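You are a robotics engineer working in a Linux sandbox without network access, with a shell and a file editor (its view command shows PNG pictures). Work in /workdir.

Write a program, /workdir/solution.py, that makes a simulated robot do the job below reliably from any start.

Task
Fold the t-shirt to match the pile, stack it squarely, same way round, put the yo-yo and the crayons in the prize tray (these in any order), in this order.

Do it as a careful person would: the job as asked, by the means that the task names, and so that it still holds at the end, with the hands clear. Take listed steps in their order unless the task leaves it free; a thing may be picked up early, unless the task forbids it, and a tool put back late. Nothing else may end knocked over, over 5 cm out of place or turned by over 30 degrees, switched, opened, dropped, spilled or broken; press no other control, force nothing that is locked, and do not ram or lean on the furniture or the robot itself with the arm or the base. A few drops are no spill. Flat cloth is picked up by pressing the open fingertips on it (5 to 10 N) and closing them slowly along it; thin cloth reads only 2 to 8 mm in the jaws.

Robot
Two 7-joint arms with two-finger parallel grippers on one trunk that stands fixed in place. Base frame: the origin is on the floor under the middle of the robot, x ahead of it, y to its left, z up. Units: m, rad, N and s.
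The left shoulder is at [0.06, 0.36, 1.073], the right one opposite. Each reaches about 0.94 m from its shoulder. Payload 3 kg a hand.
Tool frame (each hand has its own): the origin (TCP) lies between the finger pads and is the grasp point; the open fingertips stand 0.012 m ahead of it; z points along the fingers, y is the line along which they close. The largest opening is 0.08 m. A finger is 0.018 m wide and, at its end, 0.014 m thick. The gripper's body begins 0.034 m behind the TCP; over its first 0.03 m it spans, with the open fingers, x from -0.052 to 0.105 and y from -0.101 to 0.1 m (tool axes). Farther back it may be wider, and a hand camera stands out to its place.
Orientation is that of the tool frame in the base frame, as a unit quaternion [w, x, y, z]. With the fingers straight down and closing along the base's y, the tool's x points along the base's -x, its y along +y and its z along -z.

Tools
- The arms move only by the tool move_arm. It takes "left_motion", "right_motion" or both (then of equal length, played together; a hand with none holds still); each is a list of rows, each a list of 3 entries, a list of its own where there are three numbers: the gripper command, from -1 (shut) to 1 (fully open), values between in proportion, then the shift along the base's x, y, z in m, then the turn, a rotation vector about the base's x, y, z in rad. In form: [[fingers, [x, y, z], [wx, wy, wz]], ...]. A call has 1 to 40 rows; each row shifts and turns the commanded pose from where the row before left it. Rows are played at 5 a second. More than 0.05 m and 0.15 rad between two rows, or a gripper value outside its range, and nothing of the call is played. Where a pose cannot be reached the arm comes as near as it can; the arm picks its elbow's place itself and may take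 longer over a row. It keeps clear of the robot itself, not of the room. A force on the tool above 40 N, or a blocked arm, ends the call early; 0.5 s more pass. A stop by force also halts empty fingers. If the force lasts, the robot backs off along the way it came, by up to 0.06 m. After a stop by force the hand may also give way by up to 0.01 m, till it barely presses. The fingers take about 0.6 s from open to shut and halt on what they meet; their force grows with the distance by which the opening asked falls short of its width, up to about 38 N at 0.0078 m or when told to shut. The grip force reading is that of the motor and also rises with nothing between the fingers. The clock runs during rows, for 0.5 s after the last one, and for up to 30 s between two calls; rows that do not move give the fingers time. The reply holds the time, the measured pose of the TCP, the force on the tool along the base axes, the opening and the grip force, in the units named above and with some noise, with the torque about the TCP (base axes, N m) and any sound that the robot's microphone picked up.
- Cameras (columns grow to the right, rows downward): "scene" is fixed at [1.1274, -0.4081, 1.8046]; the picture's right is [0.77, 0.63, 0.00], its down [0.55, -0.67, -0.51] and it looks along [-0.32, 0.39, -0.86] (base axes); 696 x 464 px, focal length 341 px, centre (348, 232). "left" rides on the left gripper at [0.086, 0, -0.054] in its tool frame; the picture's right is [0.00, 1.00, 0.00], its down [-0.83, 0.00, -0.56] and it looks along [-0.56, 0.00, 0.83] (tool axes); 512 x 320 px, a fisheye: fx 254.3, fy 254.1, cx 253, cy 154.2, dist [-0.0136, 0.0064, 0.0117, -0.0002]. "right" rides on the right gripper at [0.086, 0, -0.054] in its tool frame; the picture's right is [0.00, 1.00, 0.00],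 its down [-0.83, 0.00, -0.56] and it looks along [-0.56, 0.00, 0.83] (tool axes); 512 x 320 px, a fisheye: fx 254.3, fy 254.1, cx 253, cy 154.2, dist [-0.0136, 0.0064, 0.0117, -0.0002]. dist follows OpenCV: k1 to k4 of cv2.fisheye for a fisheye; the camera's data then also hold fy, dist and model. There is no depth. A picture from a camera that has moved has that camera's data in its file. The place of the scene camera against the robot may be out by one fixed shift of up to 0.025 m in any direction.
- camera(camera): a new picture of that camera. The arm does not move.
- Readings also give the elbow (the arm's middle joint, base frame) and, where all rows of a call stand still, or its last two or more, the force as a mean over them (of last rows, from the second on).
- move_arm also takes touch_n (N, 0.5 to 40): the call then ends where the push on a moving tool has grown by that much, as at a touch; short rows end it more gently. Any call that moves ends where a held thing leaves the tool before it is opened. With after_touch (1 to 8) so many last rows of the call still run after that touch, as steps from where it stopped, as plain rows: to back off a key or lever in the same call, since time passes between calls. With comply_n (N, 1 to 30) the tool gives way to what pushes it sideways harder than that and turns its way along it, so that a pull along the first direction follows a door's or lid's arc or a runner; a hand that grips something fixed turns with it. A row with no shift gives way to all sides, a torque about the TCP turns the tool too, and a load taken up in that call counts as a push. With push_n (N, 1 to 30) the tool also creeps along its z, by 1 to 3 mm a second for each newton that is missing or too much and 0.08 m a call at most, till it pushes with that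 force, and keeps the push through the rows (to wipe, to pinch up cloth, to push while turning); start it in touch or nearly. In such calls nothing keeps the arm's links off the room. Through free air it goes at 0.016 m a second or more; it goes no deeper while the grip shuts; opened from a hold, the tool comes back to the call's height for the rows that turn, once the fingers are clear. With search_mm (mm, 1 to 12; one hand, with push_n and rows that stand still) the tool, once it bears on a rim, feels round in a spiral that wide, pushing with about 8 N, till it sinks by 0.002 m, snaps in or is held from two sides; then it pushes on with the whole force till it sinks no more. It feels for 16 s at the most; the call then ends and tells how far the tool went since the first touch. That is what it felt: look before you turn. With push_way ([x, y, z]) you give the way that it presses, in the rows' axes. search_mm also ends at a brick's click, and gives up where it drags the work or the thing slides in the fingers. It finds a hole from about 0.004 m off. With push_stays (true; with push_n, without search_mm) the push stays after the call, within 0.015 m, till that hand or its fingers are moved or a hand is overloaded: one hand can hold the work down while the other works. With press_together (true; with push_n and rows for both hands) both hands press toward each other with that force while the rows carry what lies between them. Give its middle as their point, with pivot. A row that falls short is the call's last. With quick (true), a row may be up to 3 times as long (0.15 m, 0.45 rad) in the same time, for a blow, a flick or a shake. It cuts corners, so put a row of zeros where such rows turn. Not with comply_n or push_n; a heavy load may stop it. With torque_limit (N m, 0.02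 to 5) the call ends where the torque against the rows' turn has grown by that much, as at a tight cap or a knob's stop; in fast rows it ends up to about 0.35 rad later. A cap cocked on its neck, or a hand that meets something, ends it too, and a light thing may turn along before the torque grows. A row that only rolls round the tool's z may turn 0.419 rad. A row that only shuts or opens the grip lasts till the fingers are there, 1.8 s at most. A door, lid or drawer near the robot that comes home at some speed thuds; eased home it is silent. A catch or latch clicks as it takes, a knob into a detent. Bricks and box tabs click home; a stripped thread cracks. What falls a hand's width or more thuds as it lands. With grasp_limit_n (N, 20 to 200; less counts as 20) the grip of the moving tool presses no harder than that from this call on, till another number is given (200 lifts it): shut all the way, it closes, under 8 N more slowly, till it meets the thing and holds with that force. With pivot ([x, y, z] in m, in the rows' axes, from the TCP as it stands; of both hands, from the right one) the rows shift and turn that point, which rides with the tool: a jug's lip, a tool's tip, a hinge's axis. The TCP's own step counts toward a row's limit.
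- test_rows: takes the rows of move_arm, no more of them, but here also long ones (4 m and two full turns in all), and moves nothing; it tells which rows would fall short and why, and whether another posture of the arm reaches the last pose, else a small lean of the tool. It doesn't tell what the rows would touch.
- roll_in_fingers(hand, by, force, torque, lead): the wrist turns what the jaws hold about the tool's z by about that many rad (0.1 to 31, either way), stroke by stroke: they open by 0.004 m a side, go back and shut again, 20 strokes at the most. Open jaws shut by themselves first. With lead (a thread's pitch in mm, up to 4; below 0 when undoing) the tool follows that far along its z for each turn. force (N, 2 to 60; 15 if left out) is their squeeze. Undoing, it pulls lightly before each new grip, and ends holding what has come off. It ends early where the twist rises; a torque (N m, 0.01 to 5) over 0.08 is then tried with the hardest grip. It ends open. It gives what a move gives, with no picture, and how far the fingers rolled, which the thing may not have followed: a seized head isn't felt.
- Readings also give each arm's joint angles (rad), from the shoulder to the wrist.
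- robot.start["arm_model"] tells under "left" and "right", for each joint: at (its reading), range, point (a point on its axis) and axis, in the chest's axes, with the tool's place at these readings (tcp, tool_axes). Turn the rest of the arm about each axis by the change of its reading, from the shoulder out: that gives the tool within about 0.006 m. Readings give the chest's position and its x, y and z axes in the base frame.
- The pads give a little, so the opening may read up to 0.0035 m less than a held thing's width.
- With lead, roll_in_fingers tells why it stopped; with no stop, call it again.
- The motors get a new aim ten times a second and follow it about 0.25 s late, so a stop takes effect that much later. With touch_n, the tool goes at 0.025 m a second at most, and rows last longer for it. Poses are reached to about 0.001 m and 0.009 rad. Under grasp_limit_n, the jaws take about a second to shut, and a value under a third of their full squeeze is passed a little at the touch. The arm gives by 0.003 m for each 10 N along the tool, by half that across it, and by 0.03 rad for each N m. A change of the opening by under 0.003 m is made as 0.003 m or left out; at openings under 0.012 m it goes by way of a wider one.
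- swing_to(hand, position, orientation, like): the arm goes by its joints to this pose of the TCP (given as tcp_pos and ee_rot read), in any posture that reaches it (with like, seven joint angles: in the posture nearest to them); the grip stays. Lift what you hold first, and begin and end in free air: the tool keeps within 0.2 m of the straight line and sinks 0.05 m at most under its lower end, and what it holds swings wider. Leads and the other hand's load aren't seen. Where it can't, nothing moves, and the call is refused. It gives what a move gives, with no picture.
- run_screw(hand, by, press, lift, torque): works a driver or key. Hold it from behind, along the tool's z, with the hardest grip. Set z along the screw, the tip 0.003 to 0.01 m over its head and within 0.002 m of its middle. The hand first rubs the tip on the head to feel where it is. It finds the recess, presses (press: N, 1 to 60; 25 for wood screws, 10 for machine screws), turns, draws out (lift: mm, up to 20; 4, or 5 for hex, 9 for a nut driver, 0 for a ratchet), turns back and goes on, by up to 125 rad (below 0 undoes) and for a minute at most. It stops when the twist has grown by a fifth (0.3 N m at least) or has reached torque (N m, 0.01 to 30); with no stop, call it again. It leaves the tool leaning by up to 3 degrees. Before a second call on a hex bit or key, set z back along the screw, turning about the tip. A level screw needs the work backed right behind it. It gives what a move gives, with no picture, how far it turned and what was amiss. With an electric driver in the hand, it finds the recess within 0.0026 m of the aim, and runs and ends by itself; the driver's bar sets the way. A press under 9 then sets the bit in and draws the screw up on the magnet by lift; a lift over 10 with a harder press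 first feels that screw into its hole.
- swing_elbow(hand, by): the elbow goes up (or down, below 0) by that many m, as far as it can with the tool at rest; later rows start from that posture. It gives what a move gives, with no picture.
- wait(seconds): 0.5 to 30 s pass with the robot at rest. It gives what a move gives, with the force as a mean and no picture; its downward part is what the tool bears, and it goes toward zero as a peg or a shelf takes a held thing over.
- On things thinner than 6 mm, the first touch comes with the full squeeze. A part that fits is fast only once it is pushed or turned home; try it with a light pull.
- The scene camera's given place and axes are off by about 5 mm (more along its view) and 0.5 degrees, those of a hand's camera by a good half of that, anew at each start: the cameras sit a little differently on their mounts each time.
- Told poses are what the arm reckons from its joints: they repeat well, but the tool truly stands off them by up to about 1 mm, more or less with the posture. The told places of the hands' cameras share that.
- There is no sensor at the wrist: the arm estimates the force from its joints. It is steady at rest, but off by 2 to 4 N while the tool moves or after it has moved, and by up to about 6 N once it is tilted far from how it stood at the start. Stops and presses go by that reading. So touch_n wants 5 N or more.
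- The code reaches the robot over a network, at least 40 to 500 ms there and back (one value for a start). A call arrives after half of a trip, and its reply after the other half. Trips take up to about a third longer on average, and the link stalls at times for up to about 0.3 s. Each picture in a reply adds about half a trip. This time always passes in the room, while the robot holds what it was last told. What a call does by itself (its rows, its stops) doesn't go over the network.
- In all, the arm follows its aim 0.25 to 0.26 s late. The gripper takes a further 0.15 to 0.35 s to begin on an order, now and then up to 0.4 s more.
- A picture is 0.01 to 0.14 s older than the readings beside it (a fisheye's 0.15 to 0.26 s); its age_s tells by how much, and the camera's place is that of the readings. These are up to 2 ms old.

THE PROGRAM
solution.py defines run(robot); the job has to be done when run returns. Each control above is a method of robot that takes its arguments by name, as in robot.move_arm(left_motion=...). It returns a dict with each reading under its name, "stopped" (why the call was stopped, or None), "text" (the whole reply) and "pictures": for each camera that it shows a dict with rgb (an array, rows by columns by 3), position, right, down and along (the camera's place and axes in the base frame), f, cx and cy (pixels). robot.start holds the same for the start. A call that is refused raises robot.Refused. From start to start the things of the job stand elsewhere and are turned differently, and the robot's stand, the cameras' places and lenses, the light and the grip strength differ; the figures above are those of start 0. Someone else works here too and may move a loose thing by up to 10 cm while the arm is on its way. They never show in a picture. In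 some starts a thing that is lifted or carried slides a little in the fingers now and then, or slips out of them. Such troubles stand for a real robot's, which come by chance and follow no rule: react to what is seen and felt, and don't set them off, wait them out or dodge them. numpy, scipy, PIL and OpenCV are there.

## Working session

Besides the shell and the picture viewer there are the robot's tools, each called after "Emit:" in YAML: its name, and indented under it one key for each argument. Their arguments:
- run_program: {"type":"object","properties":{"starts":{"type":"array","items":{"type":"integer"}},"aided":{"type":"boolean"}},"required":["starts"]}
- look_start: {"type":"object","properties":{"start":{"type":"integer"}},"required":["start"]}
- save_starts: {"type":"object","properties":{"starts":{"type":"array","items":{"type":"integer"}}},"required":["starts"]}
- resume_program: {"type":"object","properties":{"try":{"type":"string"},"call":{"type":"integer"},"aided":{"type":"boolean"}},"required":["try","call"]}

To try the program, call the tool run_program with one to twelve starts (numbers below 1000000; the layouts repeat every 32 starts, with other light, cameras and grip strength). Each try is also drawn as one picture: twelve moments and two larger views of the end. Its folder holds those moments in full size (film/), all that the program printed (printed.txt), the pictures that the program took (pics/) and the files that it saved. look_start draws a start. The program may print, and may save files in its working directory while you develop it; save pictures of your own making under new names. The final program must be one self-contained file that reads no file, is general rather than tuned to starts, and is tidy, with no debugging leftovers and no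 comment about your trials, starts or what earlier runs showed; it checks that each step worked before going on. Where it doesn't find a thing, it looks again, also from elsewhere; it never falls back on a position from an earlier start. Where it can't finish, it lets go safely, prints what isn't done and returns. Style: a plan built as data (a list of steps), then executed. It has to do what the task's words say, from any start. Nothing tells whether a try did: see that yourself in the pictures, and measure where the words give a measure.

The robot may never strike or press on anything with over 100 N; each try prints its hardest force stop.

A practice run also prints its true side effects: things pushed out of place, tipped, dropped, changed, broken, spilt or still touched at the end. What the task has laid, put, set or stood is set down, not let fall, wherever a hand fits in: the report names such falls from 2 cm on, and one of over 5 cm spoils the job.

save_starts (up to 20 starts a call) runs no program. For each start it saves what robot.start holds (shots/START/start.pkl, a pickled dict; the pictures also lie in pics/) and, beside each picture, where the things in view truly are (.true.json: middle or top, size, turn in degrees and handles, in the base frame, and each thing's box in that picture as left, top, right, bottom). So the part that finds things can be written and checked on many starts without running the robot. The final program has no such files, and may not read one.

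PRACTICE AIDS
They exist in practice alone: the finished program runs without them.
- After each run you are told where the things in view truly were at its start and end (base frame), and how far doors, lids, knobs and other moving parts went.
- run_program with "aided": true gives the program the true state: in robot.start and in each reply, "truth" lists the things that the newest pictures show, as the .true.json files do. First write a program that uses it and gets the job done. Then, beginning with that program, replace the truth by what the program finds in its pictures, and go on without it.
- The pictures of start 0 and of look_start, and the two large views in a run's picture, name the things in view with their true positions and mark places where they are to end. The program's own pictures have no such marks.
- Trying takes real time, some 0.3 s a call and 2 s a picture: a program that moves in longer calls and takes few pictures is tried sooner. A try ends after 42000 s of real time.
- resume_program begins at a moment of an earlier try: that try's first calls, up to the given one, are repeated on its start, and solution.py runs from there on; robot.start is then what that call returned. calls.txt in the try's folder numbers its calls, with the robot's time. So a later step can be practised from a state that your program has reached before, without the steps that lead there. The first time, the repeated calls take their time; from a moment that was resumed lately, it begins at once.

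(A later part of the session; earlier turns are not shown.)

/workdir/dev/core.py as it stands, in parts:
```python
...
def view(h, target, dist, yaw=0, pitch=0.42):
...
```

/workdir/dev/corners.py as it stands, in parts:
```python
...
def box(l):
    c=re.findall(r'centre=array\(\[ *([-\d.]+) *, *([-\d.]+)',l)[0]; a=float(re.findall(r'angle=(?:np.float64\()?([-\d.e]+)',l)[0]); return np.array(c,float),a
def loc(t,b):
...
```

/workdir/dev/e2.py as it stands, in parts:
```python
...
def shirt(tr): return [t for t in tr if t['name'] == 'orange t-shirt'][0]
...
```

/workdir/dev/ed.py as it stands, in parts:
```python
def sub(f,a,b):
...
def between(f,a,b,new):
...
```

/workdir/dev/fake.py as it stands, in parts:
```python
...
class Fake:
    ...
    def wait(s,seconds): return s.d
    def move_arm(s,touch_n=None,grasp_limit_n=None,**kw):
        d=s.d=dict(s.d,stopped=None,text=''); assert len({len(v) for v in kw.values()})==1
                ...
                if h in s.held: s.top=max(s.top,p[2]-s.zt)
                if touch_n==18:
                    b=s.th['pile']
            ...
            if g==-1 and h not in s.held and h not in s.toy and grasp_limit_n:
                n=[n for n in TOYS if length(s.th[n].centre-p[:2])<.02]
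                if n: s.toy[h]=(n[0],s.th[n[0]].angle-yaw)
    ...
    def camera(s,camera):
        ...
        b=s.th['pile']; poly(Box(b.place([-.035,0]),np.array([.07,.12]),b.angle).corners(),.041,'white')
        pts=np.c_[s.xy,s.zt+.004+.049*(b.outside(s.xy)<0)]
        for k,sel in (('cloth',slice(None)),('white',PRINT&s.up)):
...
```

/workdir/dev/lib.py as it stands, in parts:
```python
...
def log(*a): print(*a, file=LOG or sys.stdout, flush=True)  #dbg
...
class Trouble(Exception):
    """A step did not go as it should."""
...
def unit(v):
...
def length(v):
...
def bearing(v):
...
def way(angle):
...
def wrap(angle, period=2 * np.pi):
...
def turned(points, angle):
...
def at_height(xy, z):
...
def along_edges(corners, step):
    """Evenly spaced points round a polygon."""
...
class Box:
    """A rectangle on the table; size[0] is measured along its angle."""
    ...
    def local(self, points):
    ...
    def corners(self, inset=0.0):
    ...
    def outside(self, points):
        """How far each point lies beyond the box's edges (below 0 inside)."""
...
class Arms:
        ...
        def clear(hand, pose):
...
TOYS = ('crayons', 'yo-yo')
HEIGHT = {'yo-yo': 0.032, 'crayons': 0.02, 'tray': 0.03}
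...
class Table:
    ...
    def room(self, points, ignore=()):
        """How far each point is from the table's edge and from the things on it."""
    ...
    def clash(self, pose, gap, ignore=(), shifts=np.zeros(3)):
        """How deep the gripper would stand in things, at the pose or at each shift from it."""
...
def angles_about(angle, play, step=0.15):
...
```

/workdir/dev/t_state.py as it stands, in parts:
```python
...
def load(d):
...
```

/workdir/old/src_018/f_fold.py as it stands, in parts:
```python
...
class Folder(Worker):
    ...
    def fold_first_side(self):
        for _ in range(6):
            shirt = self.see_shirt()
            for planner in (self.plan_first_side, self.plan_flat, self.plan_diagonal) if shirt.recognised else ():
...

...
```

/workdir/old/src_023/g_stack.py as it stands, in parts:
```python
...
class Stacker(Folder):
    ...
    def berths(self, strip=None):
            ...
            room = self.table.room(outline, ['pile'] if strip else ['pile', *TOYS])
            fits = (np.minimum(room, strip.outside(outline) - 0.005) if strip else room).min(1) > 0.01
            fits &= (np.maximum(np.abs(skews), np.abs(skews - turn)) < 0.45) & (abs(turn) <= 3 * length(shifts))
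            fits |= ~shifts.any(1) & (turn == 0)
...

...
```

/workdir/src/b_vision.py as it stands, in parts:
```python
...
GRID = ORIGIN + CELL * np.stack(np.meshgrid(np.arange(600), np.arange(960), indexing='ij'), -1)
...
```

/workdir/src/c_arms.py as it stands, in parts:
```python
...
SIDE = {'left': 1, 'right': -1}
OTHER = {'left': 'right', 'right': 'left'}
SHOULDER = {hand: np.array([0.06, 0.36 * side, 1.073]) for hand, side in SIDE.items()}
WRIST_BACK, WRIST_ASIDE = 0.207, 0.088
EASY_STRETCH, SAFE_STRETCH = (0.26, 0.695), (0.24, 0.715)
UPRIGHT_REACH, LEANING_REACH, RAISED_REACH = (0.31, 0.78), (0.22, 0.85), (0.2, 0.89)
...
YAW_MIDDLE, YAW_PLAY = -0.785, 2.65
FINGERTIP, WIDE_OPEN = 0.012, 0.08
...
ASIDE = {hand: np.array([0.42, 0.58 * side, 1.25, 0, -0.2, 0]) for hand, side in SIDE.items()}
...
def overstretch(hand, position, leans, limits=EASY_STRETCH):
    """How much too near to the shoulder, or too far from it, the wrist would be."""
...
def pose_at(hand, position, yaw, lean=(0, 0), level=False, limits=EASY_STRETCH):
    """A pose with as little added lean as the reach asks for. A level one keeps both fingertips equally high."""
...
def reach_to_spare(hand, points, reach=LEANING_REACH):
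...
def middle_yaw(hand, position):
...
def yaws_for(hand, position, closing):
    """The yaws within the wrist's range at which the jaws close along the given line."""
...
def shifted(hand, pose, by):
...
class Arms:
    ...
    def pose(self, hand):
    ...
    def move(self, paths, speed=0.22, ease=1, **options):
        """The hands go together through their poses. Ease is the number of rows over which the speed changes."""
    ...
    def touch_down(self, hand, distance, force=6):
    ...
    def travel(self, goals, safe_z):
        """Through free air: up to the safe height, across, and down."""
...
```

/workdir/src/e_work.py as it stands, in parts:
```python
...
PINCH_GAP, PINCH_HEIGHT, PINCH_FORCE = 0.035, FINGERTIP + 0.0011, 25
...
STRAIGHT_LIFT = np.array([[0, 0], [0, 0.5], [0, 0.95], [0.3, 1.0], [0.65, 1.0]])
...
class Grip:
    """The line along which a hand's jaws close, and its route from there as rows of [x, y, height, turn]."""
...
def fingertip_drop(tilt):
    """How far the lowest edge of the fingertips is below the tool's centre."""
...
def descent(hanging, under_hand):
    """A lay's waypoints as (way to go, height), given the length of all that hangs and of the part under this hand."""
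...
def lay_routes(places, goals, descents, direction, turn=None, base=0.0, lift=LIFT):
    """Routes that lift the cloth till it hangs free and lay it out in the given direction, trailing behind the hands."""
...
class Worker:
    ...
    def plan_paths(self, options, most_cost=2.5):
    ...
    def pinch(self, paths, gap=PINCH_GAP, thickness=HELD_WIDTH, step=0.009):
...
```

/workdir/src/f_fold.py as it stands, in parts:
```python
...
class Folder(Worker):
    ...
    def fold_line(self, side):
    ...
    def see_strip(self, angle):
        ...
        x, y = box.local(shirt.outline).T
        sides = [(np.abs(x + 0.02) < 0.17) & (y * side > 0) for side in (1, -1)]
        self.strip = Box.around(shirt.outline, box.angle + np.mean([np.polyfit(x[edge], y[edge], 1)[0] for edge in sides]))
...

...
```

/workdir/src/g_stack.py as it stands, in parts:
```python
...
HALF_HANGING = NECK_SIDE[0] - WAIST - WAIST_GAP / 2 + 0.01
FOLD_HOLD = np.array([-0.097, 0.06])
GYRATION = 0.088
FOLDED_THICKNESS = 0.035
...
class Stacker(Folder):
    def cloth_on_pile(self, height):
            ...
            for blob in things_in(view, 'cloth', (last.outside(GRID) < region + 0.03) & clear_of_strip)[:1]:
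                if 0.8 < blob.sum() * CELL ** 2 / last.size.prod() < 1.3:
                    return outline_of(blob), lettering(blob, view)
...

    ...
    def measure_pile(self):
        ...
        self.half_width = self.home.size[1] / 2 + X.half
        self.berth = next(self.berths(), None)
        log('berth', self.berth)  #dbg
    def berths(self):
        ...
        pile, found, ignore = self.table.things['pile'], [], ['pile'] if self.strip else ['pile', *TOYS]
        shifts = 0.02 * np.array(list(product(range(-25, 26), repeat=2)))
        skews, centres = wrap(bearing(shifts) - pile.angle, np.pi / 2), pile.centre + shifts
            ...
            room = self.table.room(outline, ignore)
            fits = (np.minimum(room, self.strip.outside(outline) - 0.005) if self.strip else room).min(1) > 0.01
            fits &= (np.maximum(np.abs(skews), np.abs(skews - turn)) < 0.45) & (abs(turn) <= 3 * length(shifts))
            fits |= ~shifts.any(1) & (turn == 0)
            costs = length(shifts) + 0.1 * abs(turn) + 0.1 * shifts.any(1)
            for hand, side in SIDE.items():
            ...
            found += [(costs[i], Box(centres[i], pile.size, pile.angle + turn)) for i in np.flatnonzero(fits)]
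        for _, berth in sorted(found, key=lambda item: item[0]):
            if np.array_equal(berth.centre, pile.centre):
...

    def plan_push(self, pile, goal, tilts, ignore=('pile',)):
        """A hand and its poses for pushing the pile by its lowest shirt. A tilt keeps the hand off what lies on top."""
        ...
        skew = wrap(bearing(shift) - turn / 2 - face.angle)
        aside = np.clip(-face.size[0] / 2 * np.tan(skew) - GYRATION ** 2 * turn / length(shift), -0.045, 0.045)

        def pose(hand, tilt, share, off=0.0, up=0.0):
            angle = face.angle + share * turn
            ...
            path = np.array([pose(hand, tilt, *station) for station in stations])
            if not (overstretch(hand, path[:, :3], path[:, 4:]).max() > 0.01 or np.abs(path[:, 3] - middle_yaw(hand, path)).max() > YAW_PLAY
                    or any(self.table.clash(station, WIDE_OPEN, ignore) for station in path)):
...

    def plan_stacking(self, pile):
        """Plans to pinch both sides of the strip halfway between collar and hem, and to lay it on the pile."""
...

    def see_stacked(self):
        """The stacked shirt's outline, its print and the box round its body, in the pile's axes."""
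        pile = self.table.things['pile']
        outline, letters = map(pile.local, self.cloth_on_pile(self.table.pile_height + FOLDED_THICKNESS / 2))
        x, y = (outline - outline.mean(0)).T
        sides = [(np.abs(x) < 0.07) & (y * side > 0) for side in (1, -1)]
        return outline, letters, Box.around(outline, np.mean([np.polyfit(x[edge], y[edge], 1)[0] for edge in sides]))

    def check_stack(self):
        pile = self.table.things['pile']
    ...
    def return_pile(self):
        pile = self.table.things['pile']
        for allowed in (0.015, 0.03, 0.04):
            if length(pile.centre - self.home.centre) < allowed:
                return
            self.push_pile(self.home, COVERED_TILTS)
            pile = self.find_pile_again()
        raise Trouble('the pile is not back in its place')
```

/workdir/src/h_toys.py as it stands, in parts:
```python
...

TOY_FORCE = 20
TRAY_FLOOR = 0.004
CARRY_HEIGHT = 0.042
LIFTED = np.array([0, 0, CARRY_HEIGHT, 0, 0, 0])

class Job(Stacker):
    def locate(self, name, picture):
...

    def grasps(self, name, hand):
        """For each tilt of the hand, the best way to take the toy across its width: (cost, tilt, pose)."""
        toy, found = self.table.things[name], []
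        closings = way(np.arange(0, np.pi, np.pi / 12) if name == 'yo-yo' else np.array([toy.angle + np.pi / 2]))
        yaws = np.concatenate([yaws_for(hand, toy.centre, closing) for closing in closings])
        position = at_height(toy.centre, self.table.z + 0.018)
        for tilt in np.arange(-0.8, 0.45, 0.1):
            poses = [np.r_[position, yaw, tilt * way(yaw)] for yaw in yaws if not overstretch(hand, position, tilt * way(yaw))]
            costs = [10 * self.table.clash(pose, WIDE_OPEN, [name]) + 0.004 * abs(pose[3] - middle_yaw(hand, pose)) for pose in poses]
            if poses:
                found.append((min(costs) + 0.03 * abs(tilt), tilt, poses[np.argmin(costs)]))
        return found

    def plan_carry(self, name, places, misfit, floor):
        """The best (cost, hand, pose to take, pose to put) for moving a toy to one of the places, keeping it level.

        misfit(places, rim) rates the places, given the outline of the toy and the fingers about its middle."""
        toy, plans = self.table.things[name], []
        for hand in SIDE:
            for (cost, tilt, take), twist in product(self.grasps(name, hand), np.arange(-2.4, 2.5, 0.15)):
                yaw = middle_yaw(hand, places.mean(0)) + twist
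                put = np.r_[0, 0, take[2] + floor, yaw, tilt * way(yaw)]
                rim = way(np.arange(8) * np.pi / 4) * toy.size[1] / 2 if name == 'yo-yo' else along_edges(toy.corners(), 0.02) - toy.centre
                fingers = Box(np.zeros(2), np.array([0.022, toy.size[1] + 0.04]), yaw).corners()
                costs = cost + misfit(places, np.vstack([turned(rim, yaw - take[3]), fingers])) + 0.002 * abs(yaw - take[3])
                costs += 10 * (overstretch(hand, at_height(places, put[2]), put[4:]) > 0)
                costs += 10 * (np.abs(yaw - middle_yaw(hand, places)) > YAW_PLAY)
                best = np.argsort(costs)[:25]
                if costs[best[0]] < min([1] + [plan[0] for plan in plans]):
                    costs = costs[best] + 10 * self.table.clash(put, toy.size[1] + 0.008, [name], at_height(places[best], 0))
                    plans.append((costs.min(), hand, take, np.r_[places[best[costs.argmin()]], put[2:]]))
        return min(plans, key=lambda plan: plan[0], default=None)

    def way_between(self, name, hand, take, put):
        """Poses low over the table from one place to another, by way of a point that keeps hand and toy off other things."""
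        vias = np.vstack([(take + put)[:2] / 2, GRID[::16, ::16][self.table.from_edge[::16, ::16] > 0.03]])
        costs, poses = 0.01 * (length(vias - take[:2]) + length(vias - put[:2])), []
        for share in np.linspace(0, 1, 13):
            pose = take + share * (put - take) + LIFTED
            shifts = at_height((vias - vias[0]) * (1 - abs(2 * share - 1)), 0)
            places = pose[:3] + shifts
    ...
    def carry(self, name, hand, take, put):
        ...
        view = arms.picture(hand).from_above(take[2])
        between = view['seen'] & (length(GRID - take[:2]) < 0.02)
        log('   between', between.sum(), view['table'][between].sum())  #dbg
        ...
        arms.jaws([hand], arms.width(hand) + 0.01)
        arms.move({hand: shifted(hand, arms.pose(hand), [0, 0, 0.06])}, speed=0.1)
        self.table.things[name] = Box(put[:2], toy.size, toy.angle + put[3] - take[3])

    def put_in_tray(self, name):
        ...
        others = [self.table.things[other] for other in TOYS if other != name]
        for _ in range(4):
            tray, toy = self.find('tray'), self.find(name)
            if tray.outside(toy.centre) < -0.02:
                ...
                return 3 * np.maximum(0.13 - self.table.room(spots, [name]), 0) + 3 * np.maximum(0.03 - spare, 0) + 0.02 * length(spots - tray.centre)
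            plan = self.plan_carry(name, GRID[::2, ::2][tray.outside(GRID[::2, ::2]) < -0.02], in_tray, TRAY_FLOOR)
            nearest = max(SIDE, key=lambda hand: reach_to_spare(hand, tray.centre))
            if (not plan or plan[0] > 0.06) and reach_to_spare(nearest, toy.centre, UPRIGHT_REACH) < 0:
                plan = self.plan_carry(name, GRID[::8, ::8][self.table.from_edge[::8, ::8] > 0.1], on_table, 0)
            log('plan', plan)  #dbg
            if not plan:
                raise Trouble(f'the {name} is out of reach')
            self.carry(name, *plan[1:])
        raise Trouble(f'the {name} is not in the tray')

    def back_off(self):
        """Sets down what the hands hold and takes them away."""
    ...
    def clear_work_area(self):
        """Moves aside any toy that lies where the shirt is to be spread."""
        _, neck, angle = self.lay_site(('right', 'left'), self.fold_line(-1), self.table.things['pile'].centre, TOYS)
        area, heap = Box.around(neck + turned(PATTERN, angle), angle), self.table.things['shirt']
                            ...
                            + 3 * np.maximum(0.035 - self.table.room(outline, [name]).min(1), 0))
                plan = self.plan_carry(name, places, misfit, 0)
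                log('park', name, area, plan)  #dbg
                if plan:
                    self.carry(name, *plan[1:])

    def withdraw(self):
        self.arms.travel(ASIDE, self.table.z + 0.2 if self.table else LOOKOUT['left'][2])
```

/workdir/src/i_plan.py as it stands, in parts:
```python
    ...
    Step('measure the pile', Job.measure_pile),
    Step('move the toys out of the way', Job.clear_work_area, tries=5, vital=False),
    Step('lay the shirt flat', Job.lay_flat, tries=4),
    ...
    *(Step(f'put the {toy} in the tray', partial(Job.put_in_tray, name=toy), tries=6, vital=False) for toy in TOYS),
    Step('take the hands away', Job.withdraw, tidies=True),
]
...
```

```bash
cd /workdir; python3 - <<'E'
import sys; sys.path.insert(0,'dev')
from ed import *
sub('src/f_fold.py',"sides = [(np.abs(x + 0.02) < 0.17) & (y * side > 0) for side in (1, -1)]","sides = [(np.abs(x + 0.01) < 0.3 * box.size[0]) & (y * side > 0) for side in (1, -1)]")
sub('src/g_stack.py',"FOLD_HOLD =","STRIP_LENGTH = 0.475\nFOLD_HOLD =")
sub('src/g_stack.py',"if 0.8 < blob.sum()","if (0.75 if self.home else 0.5) < blob.sum()")
between('src/g_stack.py',"        self.berth = next(self.berths(), None)","        shifts = 0.02","""
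    def work_site(self):
        return self.lay_site(('right', 'left'), self.fold_line(-1), self.table.things['pile'].centre, TOYS)

    def make_room(self):
        \"\"\"Picks a berth for the pile, and slides it off at once if it stands where the shirt has to lie.\"\"\"
        things = self.table.things
        pile, choices = things['pile'], []
        for gain in (0, 0.08, 0.16):
            self.berth = next(self.berths(gain=gain or -1), None)
            things['pile'] = stand = self.berth if gain and self.berth else pile
            choices.append((self.work_site()[0] + 0.06 * bool(gain) + 0.2 * gain, stand, self.berth))
            things['pile'] = pile
            if choices[-1][0] < 0.1:
                break
        _, stand, self.berth = min(choices, key=lambda choice: choice[0])
        log('berth', self.berth, [round(c[0], 2) for c in choices])  #dbg
        if stand is not pile:
            self.push_pile(stand, BARE_TILTS)
            self.see_pile()

    def berths(self, strip=None, gain=-1):
        \"\"\"Where one push could take the pile for both hands to lay the shirt on it, the best first.

        They keep off the strip, and are farther from the shirt than now by at least the gain.\"\"\"
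        pile, found, ignore = self.table.things['pile'], [], ['pile'] if strip else ['pile', *TOYS]
""")
sub('src/g_stack.py',"            fits = (np.minimum(room, self.strip.outside(outline) - 0.005) if self.strip else room).min(1) > 0.01\n","            fits = (np.minimum(room, strip.outside(outline) - 0.005) if strip else room).min(1) > 0.01\n")
sub('src/g_stack.py',"            costs = length(shifts) + 0.1","            fits &= shifts @ unit(pile.centre - self.table.things['shirt'].centre) >= gain\n            costs = length(shifts) + 0.1")
between('src/g_stack.py',"        for _, berth in sorted(found","    def plan_push","""        for cost, berth in sorted(found, key=lambda item: item[0])[:150]:
            berth = pile if np.array_equal(berth.centre, pile.centre) else berth
            berth.cost = cost
            if berth is pile or (self.plan_push(pile, berth, BARE_TILTS, ignore) and self.plan_push(berth, self.home, COVERED_TILTS, ignore)):
                yield berth

""")
sub('src/g_stack.py',"GYRATION ** 2 * turn / length(shift)","GYRATION ** 2 * turn / max(length(shift), 0.01)")
between('src/g_stack.py',"        def pose(hand, tilt, share","            if not (overstretch","""        def pose(yaw, tilt, share, off=0.0, up=0.0):
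            angle = face.angle + share * turn
            place = pile.centre + share * shift + turned([-face.size[0] / 2 - 0.009 - FINGERTIP * np.sin(tilt) - off, aside], angle)
            return np.r_[place, self.table.z + 0.004 + fingertip_drop(tilt) + up, yaw + share * turn, tilt * way(angle)]
        stations = [(0, 0.025, 0.08), (0, 0.025), *zip(np.linspace(0, 1, 5)), (1, 0.025), (1, 0.025, 0.08)]
        hands = [(hand, yaw) for hand in sorted(SIDE, key=lambda hand: -SIDE[hand] * pile.centre[1])
                 for yaw in yaws_for(hand, pile.centre + shift / 2, way(face.angle + np.pi / 2))]
        camera_over_pile = lambda choice: (np.cos(choice[1][1] - face.angle) < 0) != (choice[0] > 0)
        for tilt, (hand, yaw) in sorted(product(tilts, hands), key=camera_over_pile):
            path = np.array([pose(yaw, tilt, *station) for station in stations])
""")
sub('src/g_stack.py',"""        camera_over_pile = lambda choice: (np.cos(choice[1][1] - face.angle) < 0) != (choice[0] > 0)
        for tilt, (hand, yaw) in sorted(product(tilts, hands), key=camera_over_pile):
            path =""","""        for camera_high, tilt, (hand, yaw) in product((True, False), tilts, hands):
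            if camera_high != ((np.cos(yaw - face.angle) < 0) == (tilt > 0)):
                continue
            path =""")
between('src/g_stack.py',"    def plan_stacking","    def see_stacked","""    def plan_stacking(self, pile, shift=np.zeros(2)):
        \"\"\"Plans to pinch both sides of the strip halfway between collar and hem, and to lay it on the pile.\"\"\"
        x, y = self.strip.local(self.shirt.outline).T
        hem, collar = np.median(x[(x < 0) & (np.abs(y) < 0.07)]), x.max()
        over_the_edge = max(0, STRIP_LENGTH - (collar - hem)) * -np.sign(self.strip.local(pile.centre)[0])
        waist = (hem + collar + over_the_edge) / 2 + X.waist
        edges = [np.median(y[(np.abs(x - waist) < 0.02) & (y * side > 0)]) - side * X.inset for side in SIDE.values()]
        hold = np.array([FOLD_HOLD[0], np.ptp(edges) / 2 + 0.004])
        routes = lay_routes(self.strip.place([[waist, edge] for edge in edges]) + shift, pile.place([hold, hold * [1, -1]]),
                            [descent(HALF_HANGING, HALF_HANGING)] * 2, -way(pile.angle),
                            base=self.table.pile_height + 0.006, lift=STRAIGHT_LIFT)
        paths = self.plan_paths([{hand: Grip(way(self.strip.angle), route) for hand, route in zip(SIDE, routes)}], 1.4)
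        inward = {hand: unit((paths[OTHER[hand]] - paths[hand])[:, :2]) * X.roll * ROLL[:, None] for hand in SIDE}
        for hand, path in paths.items():
            path[1:] = [pose_at(hand, pose[:3], pose[3], pose[4:] + lean) for pose, lean in zip(path[1:], inward[hand][1:])]
        return paths

    def choose_berth(self):
        \"\"\"The best berth that the arms can serve, and how far the strip has to give way to it along its length.\"\"\"
        strip = self.strip
        away = -np.sign(strip.local(self.table.things['pile'].centre)[0]) * way(strip.angle)
        options = [(berth.cost + distance + 0.06 * bool(distance), berth, distance * away) for distance in (0, 0.04, 0.08, 0.12)
                   for berth in islice(self.berths(Box(strip.centre + distance * away, strip.size, strip.angle)), 0, 21, 10)]
        for _, berth, shift in sorted(options, key=lambda option: option[0]):
            with suppress(Trouble):
                self.plan_stacking(berth, shift)
                log('berth', berth, shift, [round(o[0], 2) for o in options])  #dbg
                return berth, shift
        raise Trouble('there is no room for the pile where both hands reach')

    def drag_strip(self, shift):
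        strip = self.strip
        end = strip.centre + unit(shift) * (strip.size[0] / 2 - 0.035)
        route = [np.r_[end + share * (shift + 0.01 * unit(shift)), up, 0] for share, up in ((0, PINCH_HEIGHT), (0, 0.022), (1, 0.022))]
        paths = self.plan_paths([{hand: Grip(shift, np.array(route))} for hand in SIDE])
        self.pinch(paths)
        self.arms.move({hand: path[1:] for hand, path in paths.items()}, speed=0.06)
        self.let_go(paths, 0.01 * unit(shift))
        self.table.things['shirt'].centre = strip.centre + shift / 2
        self.see_strip(strip.angle)

    def fetch_pile(self):
        berth, shift = self.choose_berth()
        if shift.any():
            self.drag_strip(shift)
        if berth is not self.table.things['pile']:
            self.push_pile(berth, BARE_TILTS)
        self.plan_stacking(self.see_pile())

    def stack(self):
        \"\"\"Lifts the strip by its waist, so that it folds in half, and lays it on the pile.\"\"\"
        pile, angle = self.table.things['pile'], self.strip.angle
        self.see_strip(angle)
        paths = self.plan_stacking(pile)
        self.shirt = self.strip = None
        self.pinch(paths, X.gap, ALL_LAYERS, -0.003)
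        self.lift_and_lay(paths, speed=X.speed)
        self.let_go(paths, -0.02 * way(pile.angle))
        self.on_pile, self.table.pile_topping = Box(np.zeros(2), pile.size, 0), FOLDED_THICKNESS

""")
sub('src/g_stack.py',"GYRATION = ","ROLL = np.array([0, 1, 1, 1, 1, 1, 1, 0.8, 0.3, 0, 0])\nGYRATION = ")
sub('src/g_stack.py',"""        pile = self.table.things['pile']
        for allowed in (0.015, 0.03, 0.04):
            if length(pile.centre - self.home.centre) < allowed:
                return
            self.push_pile(self.home, COVERED_TILTS)
            pile = self.find_pile_again()
""","""        for allowed in (0.015, 0.03, 0.04):
            if not self.home or length(self.table.things['pile'].centre - self.home.centre) < allowed:
                return
            self.push_pile(self.home, COVERED_TILTS)
            self.find_pile_again()
""")
sub('src/i_plan.py',"    Step('move the toys out","    Step('make room for the shirt', Job.make_room, mend=Job.see_pile, vital=False),\n    Step('move the toys out")
sub('src/h_toys.py',"self.lay_site(('right', 'left'), self.fold_line(-1), self.table.things['pile'].centre, TOYS)","self.work_site()")

# ---- toys
between('src/h_toys.py',"    def grasps","    def way_between",'''    def grasps(self, name, hand):
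        """The best ways to take the toy across its width, one for each tilt of the hand: (cost, tilt, pose).

        A hand that leans far out may also take it short of its middle."""
        toy, found = self.table.things[name], []
        closings = way(np.arange(0, np.pi, np.pi / 12) if is_round(toy) else np.array([toy.angle + np.pi / 2]))
        yaws = np.concatenate([yaws_for(hand, toy.centre, closing) for closing in closings])
        for tilt, short in [*product(np.arange(-0.7, 0.45, 0.1), [0]), *product((-0.7, -0.6, -0.45), [0.25 * toy.size[0] - 0.003])]:
            poses = [np.r_[toy.centre + short * way(yaw), self.table.z + TOY_GRIP, yaw, tilt * way(yaw)] for yaw in yaws]
            costs = [strain(hand, pose[:3], pose[4:]) + 10 * self.table.clash(pose, WIDE_OPEN, [name])
                     + 0.004 * abs(pose[3] - middle_yaw(hand, pose)) for pose in poses]
            if min(costs) < 1:
                found.append((min(costs) + 0.03 * abs(tilt) + short, tilt, poses[np.argmin(costs)]))
        return found

    def plan_carry(self, name, places, misfit, floors=(0,)):
        """The best (cost, hand, pose to take, pose to put) for moving a toy to one of the places, keeping it level.

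        misfit(places, rim) rates the places, given the outline of the toy and the fingers about its middle.
        The floors are the heights at which it may be let go."""
        toy, plans = self.table.things[name], []
        rim = way(np.arange(8) * np.pi / 4) * toy.size[1] / 2 if is_round(toy) else along_edges(toy.corners(), 0.02) - toy.centre
        for hand in SIDE:
            for (cost, tilt, take), twist in product(self.grasps(name, hand), np.arange(-2.55, 2.6, 0.15)):
                yaw = middle_yaw(hand, places.mean(0)) + twist
                put = np.r_[turned(take[:2] - toy.centre, yaw - take[3]), take[2], yaw, tilt * way(yaw)]
                fingers = Box(put[:2], np.array([0.022, toy.size[1] + 0.04]), yaw).corners()
                fits = cost + misfit(places, np.vstack([turned(rim, yaw - take[3]), fingers])) + 0.002 * abs(yaw - take[3])
                fits += 10 * (np.abs(yaw - middle_yaw(hand, places)) > YAW_PLAY)
                for floor in floors:
                    shifts = at_height(places, floor)
                    costs = fits + 3 * (floor - floors[0]) + strain(hand, put[:3] + shifts, put[4:])
                    best = np.argsort(costs)[:25]
                    if costs[best[0]] < min([1] + [plan[0] for plan in plans]):
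                        costs = costs[best] + 20 * self.table.clash(put, toy.size[1] + 0.008, [name], shifts[best])
                        plans.append((costs.min(), hand, take, put + np.pad(shifts[best[costs.argmin()]], (0, 3))))
        return min(plans, key=lambda plan: plan[0], default=None)

    def draw_nearer(self, name):
        """Presses the fingertips lightly on a toy that is too far off to take, and slides it toward the robot."""
        arms, toy = self.arms, self.table.things[name]
        hand = min(SIDE, key=lambda hand: length(toy.centre - SHOULDER[hand][:2]))
        outward = unit(toy.centre - SHOULDER[hand][:2])
        top = at_height(toy.centre - 0.019 * outward, self.table.z + HEIGHT[name] + fingertip_drop(0.7))
        yaw = middle_yaw(hand, top) + wrap(bearing(-outward) - middle_yaw(hand, top))
        above = np.r_[top + [0, 0, 0.02], yaw, 0.7 * outward]
        pulls = -0.11 * way(angles_about(bearing(outward), 0.6))
        pull = max(pulls, key=lambda pull: min(0.06, self.table.room(toy.centre + np.outer((0.5, 1), pull), [name]).min()))
        log('draw_nearer', name, hand, above, pull)  #dbg
        if strain(hand, top, above[4:]) > 1 or self.table.clash(above, 0, [name]):
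            raise Trouble(f'the {name} is out of reach')
        arms.gap[hand] = 0.015
        arms.travel({**ASIDE, hand: above}, self.table.z + 0.14)
        arms.touch_down(hand, 0.028, 5)
        arms.move({hand: arms.pose(hand) + np.pad(pull, (0, 4))}, speed=0.04, push_n=5, push_way=[0, 0, -1])
        arms.move({hand: arms.pose(hand) + LIFTED}, speed=0.1)
        toy.centre = toy.centre + pull

''')
sub('src/h_toys.py',"class Job(Stacker):",'''def is_round(toy):
    return toy.size[0] < 1.3 * toy.size[1]


def strain(hand, position, lean):
    """The cost of reaching beyond what is easy; it is over 1 for what is out of reach."""
    return 4 * overstretch(hand, position, lean) + 10 * (overstretch(hand, position, lean, UTMOST_STRETCH) > 0)


class Job(Stacker):''')
sub('src/h_toys.py',"TOY_FORCE = 20\nTRAY_FLOOR = 0.004\n","TOY_FORCE, TOY_GRIP = 20, 0.018\n# A toy is set down on the tray's floor, or let go just over it where the rim is in the way of a far-leaning hand.\nTRAY_FLOORS = (0.004, 0.012, 0.02)\n")
sub('src/c_arms.py',"EASY_STRETCH, SAFE_STRETCH = (0.26, 0.695), (0.24, 0.715)","EASY_STRETCH, UTMOST_STRETCH, SAFE_STRETCH = (0.26, 0.695), (0.26, 0.714), (0.24, 0.715)")
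sub('src/h_toys.py',"between = view['seen'] & (length(GRID - take[:2]) < 0.02)","between = view['seen'] & (length(GRID - toy.centre) < 0.02)")
sub('src/h_toys.py',"""        arms.move({hand: shifted(hand, arms.pose(hand), [0, 0, 0.06])}, speed=0.1)
        self.table.things[name] = Box(put[:2], toy.size, toy.angle + put[3] - take[3])
""","""        arms.move({hand: arms.pose(hand) + 1.5 * LIFTED}, speed=0.1)
        turn = put[3] - take[3]
        self.table.things[name] = Box(put[:2] + turned(toy.centre - take[:2], turn), toy.size, toy.angle + turn)
""")
sub('src/h_toys.py',"in_tray, TRAY_FLOOR)","in_tray, TRAY_FLOORS)")
sub('src/h_toys.py',"on_table, 0)","on_table)")
sub('src/h_toys.py',"places, misfit, 0)","places, misfit)")
sub('src/h_toys.py',"""            if not plan:
                raise Trouble(f'the {name} is out of reach')
            self.carry(name, *plan[1:])
""","""            if plan:
                self.carry(name, *plan[1:])
            elif max(reach_to_spare(hand, toy.centre, UPRIGHT_REACH) for hand in SIDE) < 0.03:
                self.draw_nearer(name)
            else:
                raise Trouble('the tray is out of reach')
""")
sub('src/h_toys.py',"""        for _ in range(4):
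            tray, toy = self.find('tray'), self.find(name)""","""        for _ in range(6):
            tray, toy = self.find('tray'), self.find(name)""")
sub('src/h_toys.py',"    def back_off(self):",'''    def check_tray(self):
        tray = self.find('tray')
        for name in TOYS:
            if tray.outside(self.find(name).centre) > -0.02:
                raise Trouble(f'the {name} is not in the tray')

    def back_off(self):''')
sub('src/i_plan.py',"    Step('take the hands away'","    Step('see that both toys lie in the tray', Job.check_tray, tries=2, back=2, vital=False),\n    Step('take the hands away'")
sub('dev/fake.py',"def move_arm(s,touch_n=None,grasp_limit_n=None,**kw):","def move_arm(s,touch_n=None,grasp_limit_n=None,push_n=None,push_way=None,**kw):")
sub('dev/fake.py',"                if touch_n==18:","""                for n in TOYS:
                    if push_n and length(s.th[n].centre-p[:2])<.04: s.th[n].centre=s.th[n].centre+dp[:2]
                if touch_n==18:""")
sub('dev/fake.py',"        pts=np.c_[s.xy,s.zt+.004+.049*(b.outside(s.xy)<0)]","        pts=np.c_[s.table.place(np.clip(s.table.local(s.xy),-s.table.size/2-.005,s.table.size/2+.005)),s.zt+.004+.049*(b.outside(s.xy)<0)]")
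open('dev/e12.py','w').write('''

class X: half, taper, inset, gap, speed, redo, order, top, back, roll, waist = -0.004, 0.006, 0.038, 0.06, 0.18, [], 1, 1, 1, 0, 0
STARTS = {}
def setup(job):
    st = int(os.getcwd().split('start')[-1])
    X.redo = []
    for k, v in STARTS.get(st, {}).items(): setattr(X, k, v)
''')
E
python3 dev/build.py lib dev/e12.py; time OMP_NUM_THREADS=1 python3 dev/t_fake.py 2 4 16 31 34 40 59 60 73 98 33 46 55 7 45 0 6 21 107 5| cut -c1-330
```

```text
2 27s sim388 cr17 yr17 diag flat side strip one!edge turned cr21 yr21 toys2 off[0.008 0.004] All done.
4 22s sim365 cl17 yl17 diag flat side strip turned cr21 yr21 toys2 off[0.007 0.003] All done.
16 25s sim230 cr17 yl17 diag flat side strip toys0 off[0.064 0.483] Trouble: there is no room for the pile where both hands reach|Trouble: there is no room for the pile where both hands reach|Trouble: there is no room for the pile where both hands reach|Not done: slide the pile to where both hands reach it; fold the shirt in hal
31 22s sim294 cl17 yr17 diag flat side strip one toys0 off[-0.107  0.659] Trouble: the pile has lost its shape|Trouble: the pile has lost its shape|Trouble: the pile has lost its shape|Trouble: the pile has lost its shape|Trouble: the pile has lost its shape|Trouble: the pile has lost its shape|Trouble: the pile has lost its sha
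34 23s sim442 yr17 diag flat side strip one!edge turned cr21 yr17 yr29 toys2 off[0.008 0.004] All done.
40 20s sim222 cr17 yr17 diag flat side strip toys0 off[0.088 0.626] Trouble: there is no room for the pile where both hands reach|Trouble: there is no room for the pile where both hands reach|Trouble: there is no room for the pile where both hands reach|Not done: slide the pile to where both hands reach it; fold the shirt in hal
59 23s sim365 cr17 yr17 diag flat side strip turned cr21 yr21 toys2 off[0.009 0.003] All done.
60 17s sim202 yl17 diag flat side strip toys0 off[0.014 0.396] Trouble: there is no room for the pile where both hands reach|Trouble: there is no room for the pile where both hands reach|Trouble: there is no room for the pile where both hands reach|Not done: slide the pile to where both hands reach it; fold the shirt in half ont
73 24s sim387 cr17 yr17 diag flat side strip one!edge turned cr21 yr21 toys2 off[0.008 0.005] All done.
98 18s sim408 yr17 diag flat side strip one!edge turned cr21 yr21 toys2 off[0.008 0.003] All done.
33 26s sim217 miss miss miss miss miss diag flat!yo-yo+crayons toys0 off[0.114 0.409] Trouble: the crayons is not in the jaws|Trouble: the crayons is not in the jaws|Trouble: the crayons is not in the jaws|Trouble: the crayons is not in the jaws|Trouble: the crayons is not in the jaws|Trouble: the cloth is out of reach|Trouble: 
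46 22s sim368 yl17 diag flat!edge side!edge strip turned cl17 cr21 yl17 yr21 toys2 off[0.008 0.003] All done.
55 19s sim251 yl17 diag flat flat flat one!edge toys0 off[-0.447 -0.079] Trouble: the cloth is out of reach|Trouble: the shirt is not in sight|Trouble: the shirt is not in sight|Trouble: the shirt is not in sight|Not done: lay the shirt flat; fold its sides under; slide the pile to where both hands reach it; fold the shirt in ha
7 29s sim419 yl17 diag flat side strip turned miss miss miss miss miss miss yl21 miss toys1 off[0.007 0.004] Trouble: the crayons is not in the jaws|Trouble: the crayons is not in the jaws|Trouble: the crayons is not in the jaws|Trouble: the crayons is not in the jaws|Trouble: the crayons is not in the jaws|Trouble: the crayons 
45 27s sim418 cl17 yl17 diag flat side strip turned cl17 cr21 yl17 yr21 toys2 off[0.009 0.004] All done.
0 35s sim531 yl17 diag flat side strip turned cl17 miss miss miss miss miss miss yl17 yr29 miss toys1 off[0.008 0.004] Trouble: the crayons is not in the jaws|Trouble: the crayons is not in the jaws|Trouble: the crayons is not in the jaws|Trouble: the crayons is not in the jaws|Trouble: the crayons is not in the jaws|Trouble: th
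6 37s sim526 cl17 yl17 diag flat side strip turned cl17 miss miss miss miss miss miss yl17 yr21 cr37 toys2 off[0.008 0.004] Trouble: the crayons is not in the jaws|Trouble: the crayons is not in the jaws|Trouble: the crayons is not in the jaws|Trouble: the crayons is not in the jaws|Trouble: the crayons is not in the jaws|Troubl
21 25s sim388 cl17 yr17 diag flat side strip turned cl17 cr21 yr29 toys2 off[0.008 0.005] All done.
107 34s sim503 cl17 yr17 diag flat!crayons side!crayons strip turned miss miss miss miss miss miss yr21 cr37 toys2 off[0.008 0.004] Trouble: the crayons is not in the jaws|Trouble: the crayons is not in the jaws|Trouble: the crayons is not in the jaws|Trouble: the crayons is not in the jaws|Trouble: the crayons is not in the jaw
5 9s sim44  toys0 off[0.126 0.662] Trouble: not found: pile|Trouble: not found: pile|Not done: find the things on the table; feel the height of the table; measure the pile; make room for the shirt; move the toys out of the way; lay the shirt flat; fold its sides under; slide the pile to where both hands reach it; fold the shirt 
real	4m8.976s
user	7m34.617s
sys	0m3.738s
```

```bash
cd /workdir; sed -i 's/length(s.th\[n\].centre-p\[:2\])<.02\]/length(s.th[n].centre-p[:2])<.028]/' dev/fake.py; cat > tmp/q.py <<'E'
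import sys,pickle; sys.path.insert(0,'/workdir/dev')
import lib
from lib import *
from fake import Fake
for st in sys.argv[1:]:
    j=pickle.load(open('tmp/f_start%s/job.pkl'%st,'rb')); pile=j.table.things['pile']; print(st,'pile',pile,'\n  berth',j.berth,'\n  strip',j.strip)
    real=j.plan_push; C=Counter()
    def pp(a,b,t,ig): r=real(a,b,t,ig); C[(t is BARE_TILTS,bool(r))]+=1; return r
    j.plan_push=pp
    for strip in (None,j.strip):
        B=list(j.berths(strip)); print('  ',len(B),dict(C),B[:1]); C.clear()
E
python3 tmp/q.py 16 40 60 33 55 | sed 's/np.float64//g; s/array//g'; grep -h "^berth" tmp/f_start{33,55,46,7}/log.txt | cut -c1-220; tail -12 tmp/f_start31/log.txt | cut -c1-100 | head -3; grep -E "^(push|pile|berth)" tmp/f_start31/log.txt | cut -c1-200;  python3 dev/mont.py tmp/m.png 0.55 4 $(for s in 16 40 60 33 55 31 107 46; do echo tmp/f_start$s/plot.png; done)
```

```text
16 pile Box(centre=([ 0.412, -0.736]), size=([0.252, 0.222]), angle=(0.0)) 
  berth None 
  strip Box(centre=([ 0.476, -0.256]), size=([0.471, 0.214]), angle=(-1.4079183762954737))
   127 {(True, True): 150, (False, False): 23, (False, True): 127} [Box(centre=([ 0.412, -0.436]), size=([0.252, 0.222]), angle=(0.3))]
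   0 {} []
40 pile Box(centre=([ 0.509, -0.776]), size=([0.252, 0.223]), angle=(0.09549224316005)) 
  berth None 
  strip Box(centre=([ 0.541, -0.145]), size=([0.47 , 0.218]), angle=(-1.5676553812356917))
   125 {(True, True): 125, (False, True): 125} [Box(centre=([ 0.489, -0.396]), size=([0.252, 0.223]), angle=(0.39549224316005))]
   0 {} []
60 pile Box(centre=([ 0.368, -0.328]), size=([0.251, 0.222]), angle=(-0.4199417549116351)) 
  berth None 
  strip Box(centre=([0.539, 0.027]), size=([0.471, 0.216]), angle=(-1.7731622011730825))
   0 {(True, False): 148, (True, True): 2, (False, False): 2} []
   0 {(True, True): 7, (False, False): 7} []
33 pile Box(centre=([ 0.455, -0.121]), size=([0.253, 0.223]), angle=(0.07196756753310662)) 
  berth Box(centre=([ 0.455, -0.121]), size=([0.253, 0.223]), angle=(0.07196756753310662)) 
  strip None
   141 {(True, True): 149, (False, True): 140, (False, False): 9} [Box(centre=([ 0.455, -0.121]), size=([0.253, 0.223]), angle=(0.07196756753310662))]
   141 {(True, True): 149, (False, True): 140, (False, False): 9} [Box(centre=([ 0.455, -0.121]), size=([0.253, 0.223]), angle=(0.07196756753310662))]
55 pile Box(centre=([ 0.63 , -0.075]), size=([0.253, 0.223]), angle=(0.07161237674509557)) 
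  berth Box(centre=([ 0.63 , -0.075]), size=([0.253, 0.223]), angle=(0.07161237674509557)) 
  strip None
   137 {(True, False): 13, (True, True): 136, (False, True): 136} [Box(centre=([ 0.63 , -0.075]), size=([0.253, 0.223]), angle=(0.07161237674509557))]
   137 {(True, False): 13, (True, True): 136, (False, True): 136} [Box(centre=([ 0.63 , -0.075]), size=([0.253, 0.223]), angle=(0.07161237674509557))]
berth Box(centre=array([ 0.455, -0.121]), size=array([0.253, 0.223]), angle=np.float64(0.07196756753310662)) [np.float64(0.01)]
berth Box(centre=array([ 0.63 , -0.075]), size=array([0.253, 0.223]), angle=np.float64(0.07161237674509557)) [np.float64(0.05)]
berth Box(centre=array([ 0.401, -0.027]), size=array([0.252, 0.223]), angle=np.float64(0.08819365877798457)) [np.float64(0.02)]
berth Box(centre=array([ 0.401, -0.027]), size=array([0.252, 0.223]), angle=np.float64(0.08819365877798457)) [0. 0.] [np.float64(0.0), np.float64(0.16), np.float64(0.18), np.float64(0.1), np.float64(0.24), np.float64(0.2
berth Box(centre=array([ 0.458, -0.079]), size=array([0.252, 0.222]), angle=np.float64(0.2256198117582051)) [np.float64(0.01)]
berth Box(centre=array([ 0.458, -0.079]), size=array([0.252, 0.222]), angle=np.float64(0.2256198117582051)) [0. 0.] [np.float64(0.0), np.float64(0.16), np.float64(0.18), np.float64(0.1), np.float64(0.26), np.float64(0.28
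131 travel     t=289.6 r=21 l [ 0.42  0.58  1.25  0.   -0.2   0.  ] F[0.0, 0.0, 0.0] w80.0 q[ 0.2 -0
132 p029_right
trouble the pile has lost its shape
pile Box(centre=array([ 0.63 , -0.532]), size=array([0.222, 0.203]), angle=np.float64(1.4815539318243953))
berth Box(centre=array([ 0.53 , -0.252]), size=array([0.222, 0.203]), angle=np.float64(1.4815539318243953)) [np.float64(0.05)]
berth Box(centre=array([ 0.53 , -0.252]), size=array([0.222, 0.203]), angle=np.float64(1.4815539318243953)) [-0.004  0.04 ] [np.float64(0.5), np.float64(0.65), np.float64(0.54), np.float64(0.58), np.f
push right [ 0.664 -0.656  0.75   1.482  0.     0.   ] [ 0.564 -0.376  0.75   1.482  0.     0.   ]
berth Box(centre=array([ 0.53 , -0.252]), size=array([0.222, 0.203]), angle=np.float64(1.4815539318243953)) [-0.  0.] [np.float64(0.0), np.float64(0.32), np.float64(0.1), np.float64(0.29), np.float64(
berth Box(centre=array([ 0.53 , -0.252]), size=array([0.222, 0.203]), angle=np.float64(1.4815539318243953)) [-0.  0.] [np.float64(0.0), np.float64(0.32), np.float64(0.1), np.float64(0.29), np.float64(
push right [ 0.496 -0.123  0.752  1.482 -0.045 -0.498] [ 0.596 -0.403  0.752  1.482 -0.045 -0.498]
```

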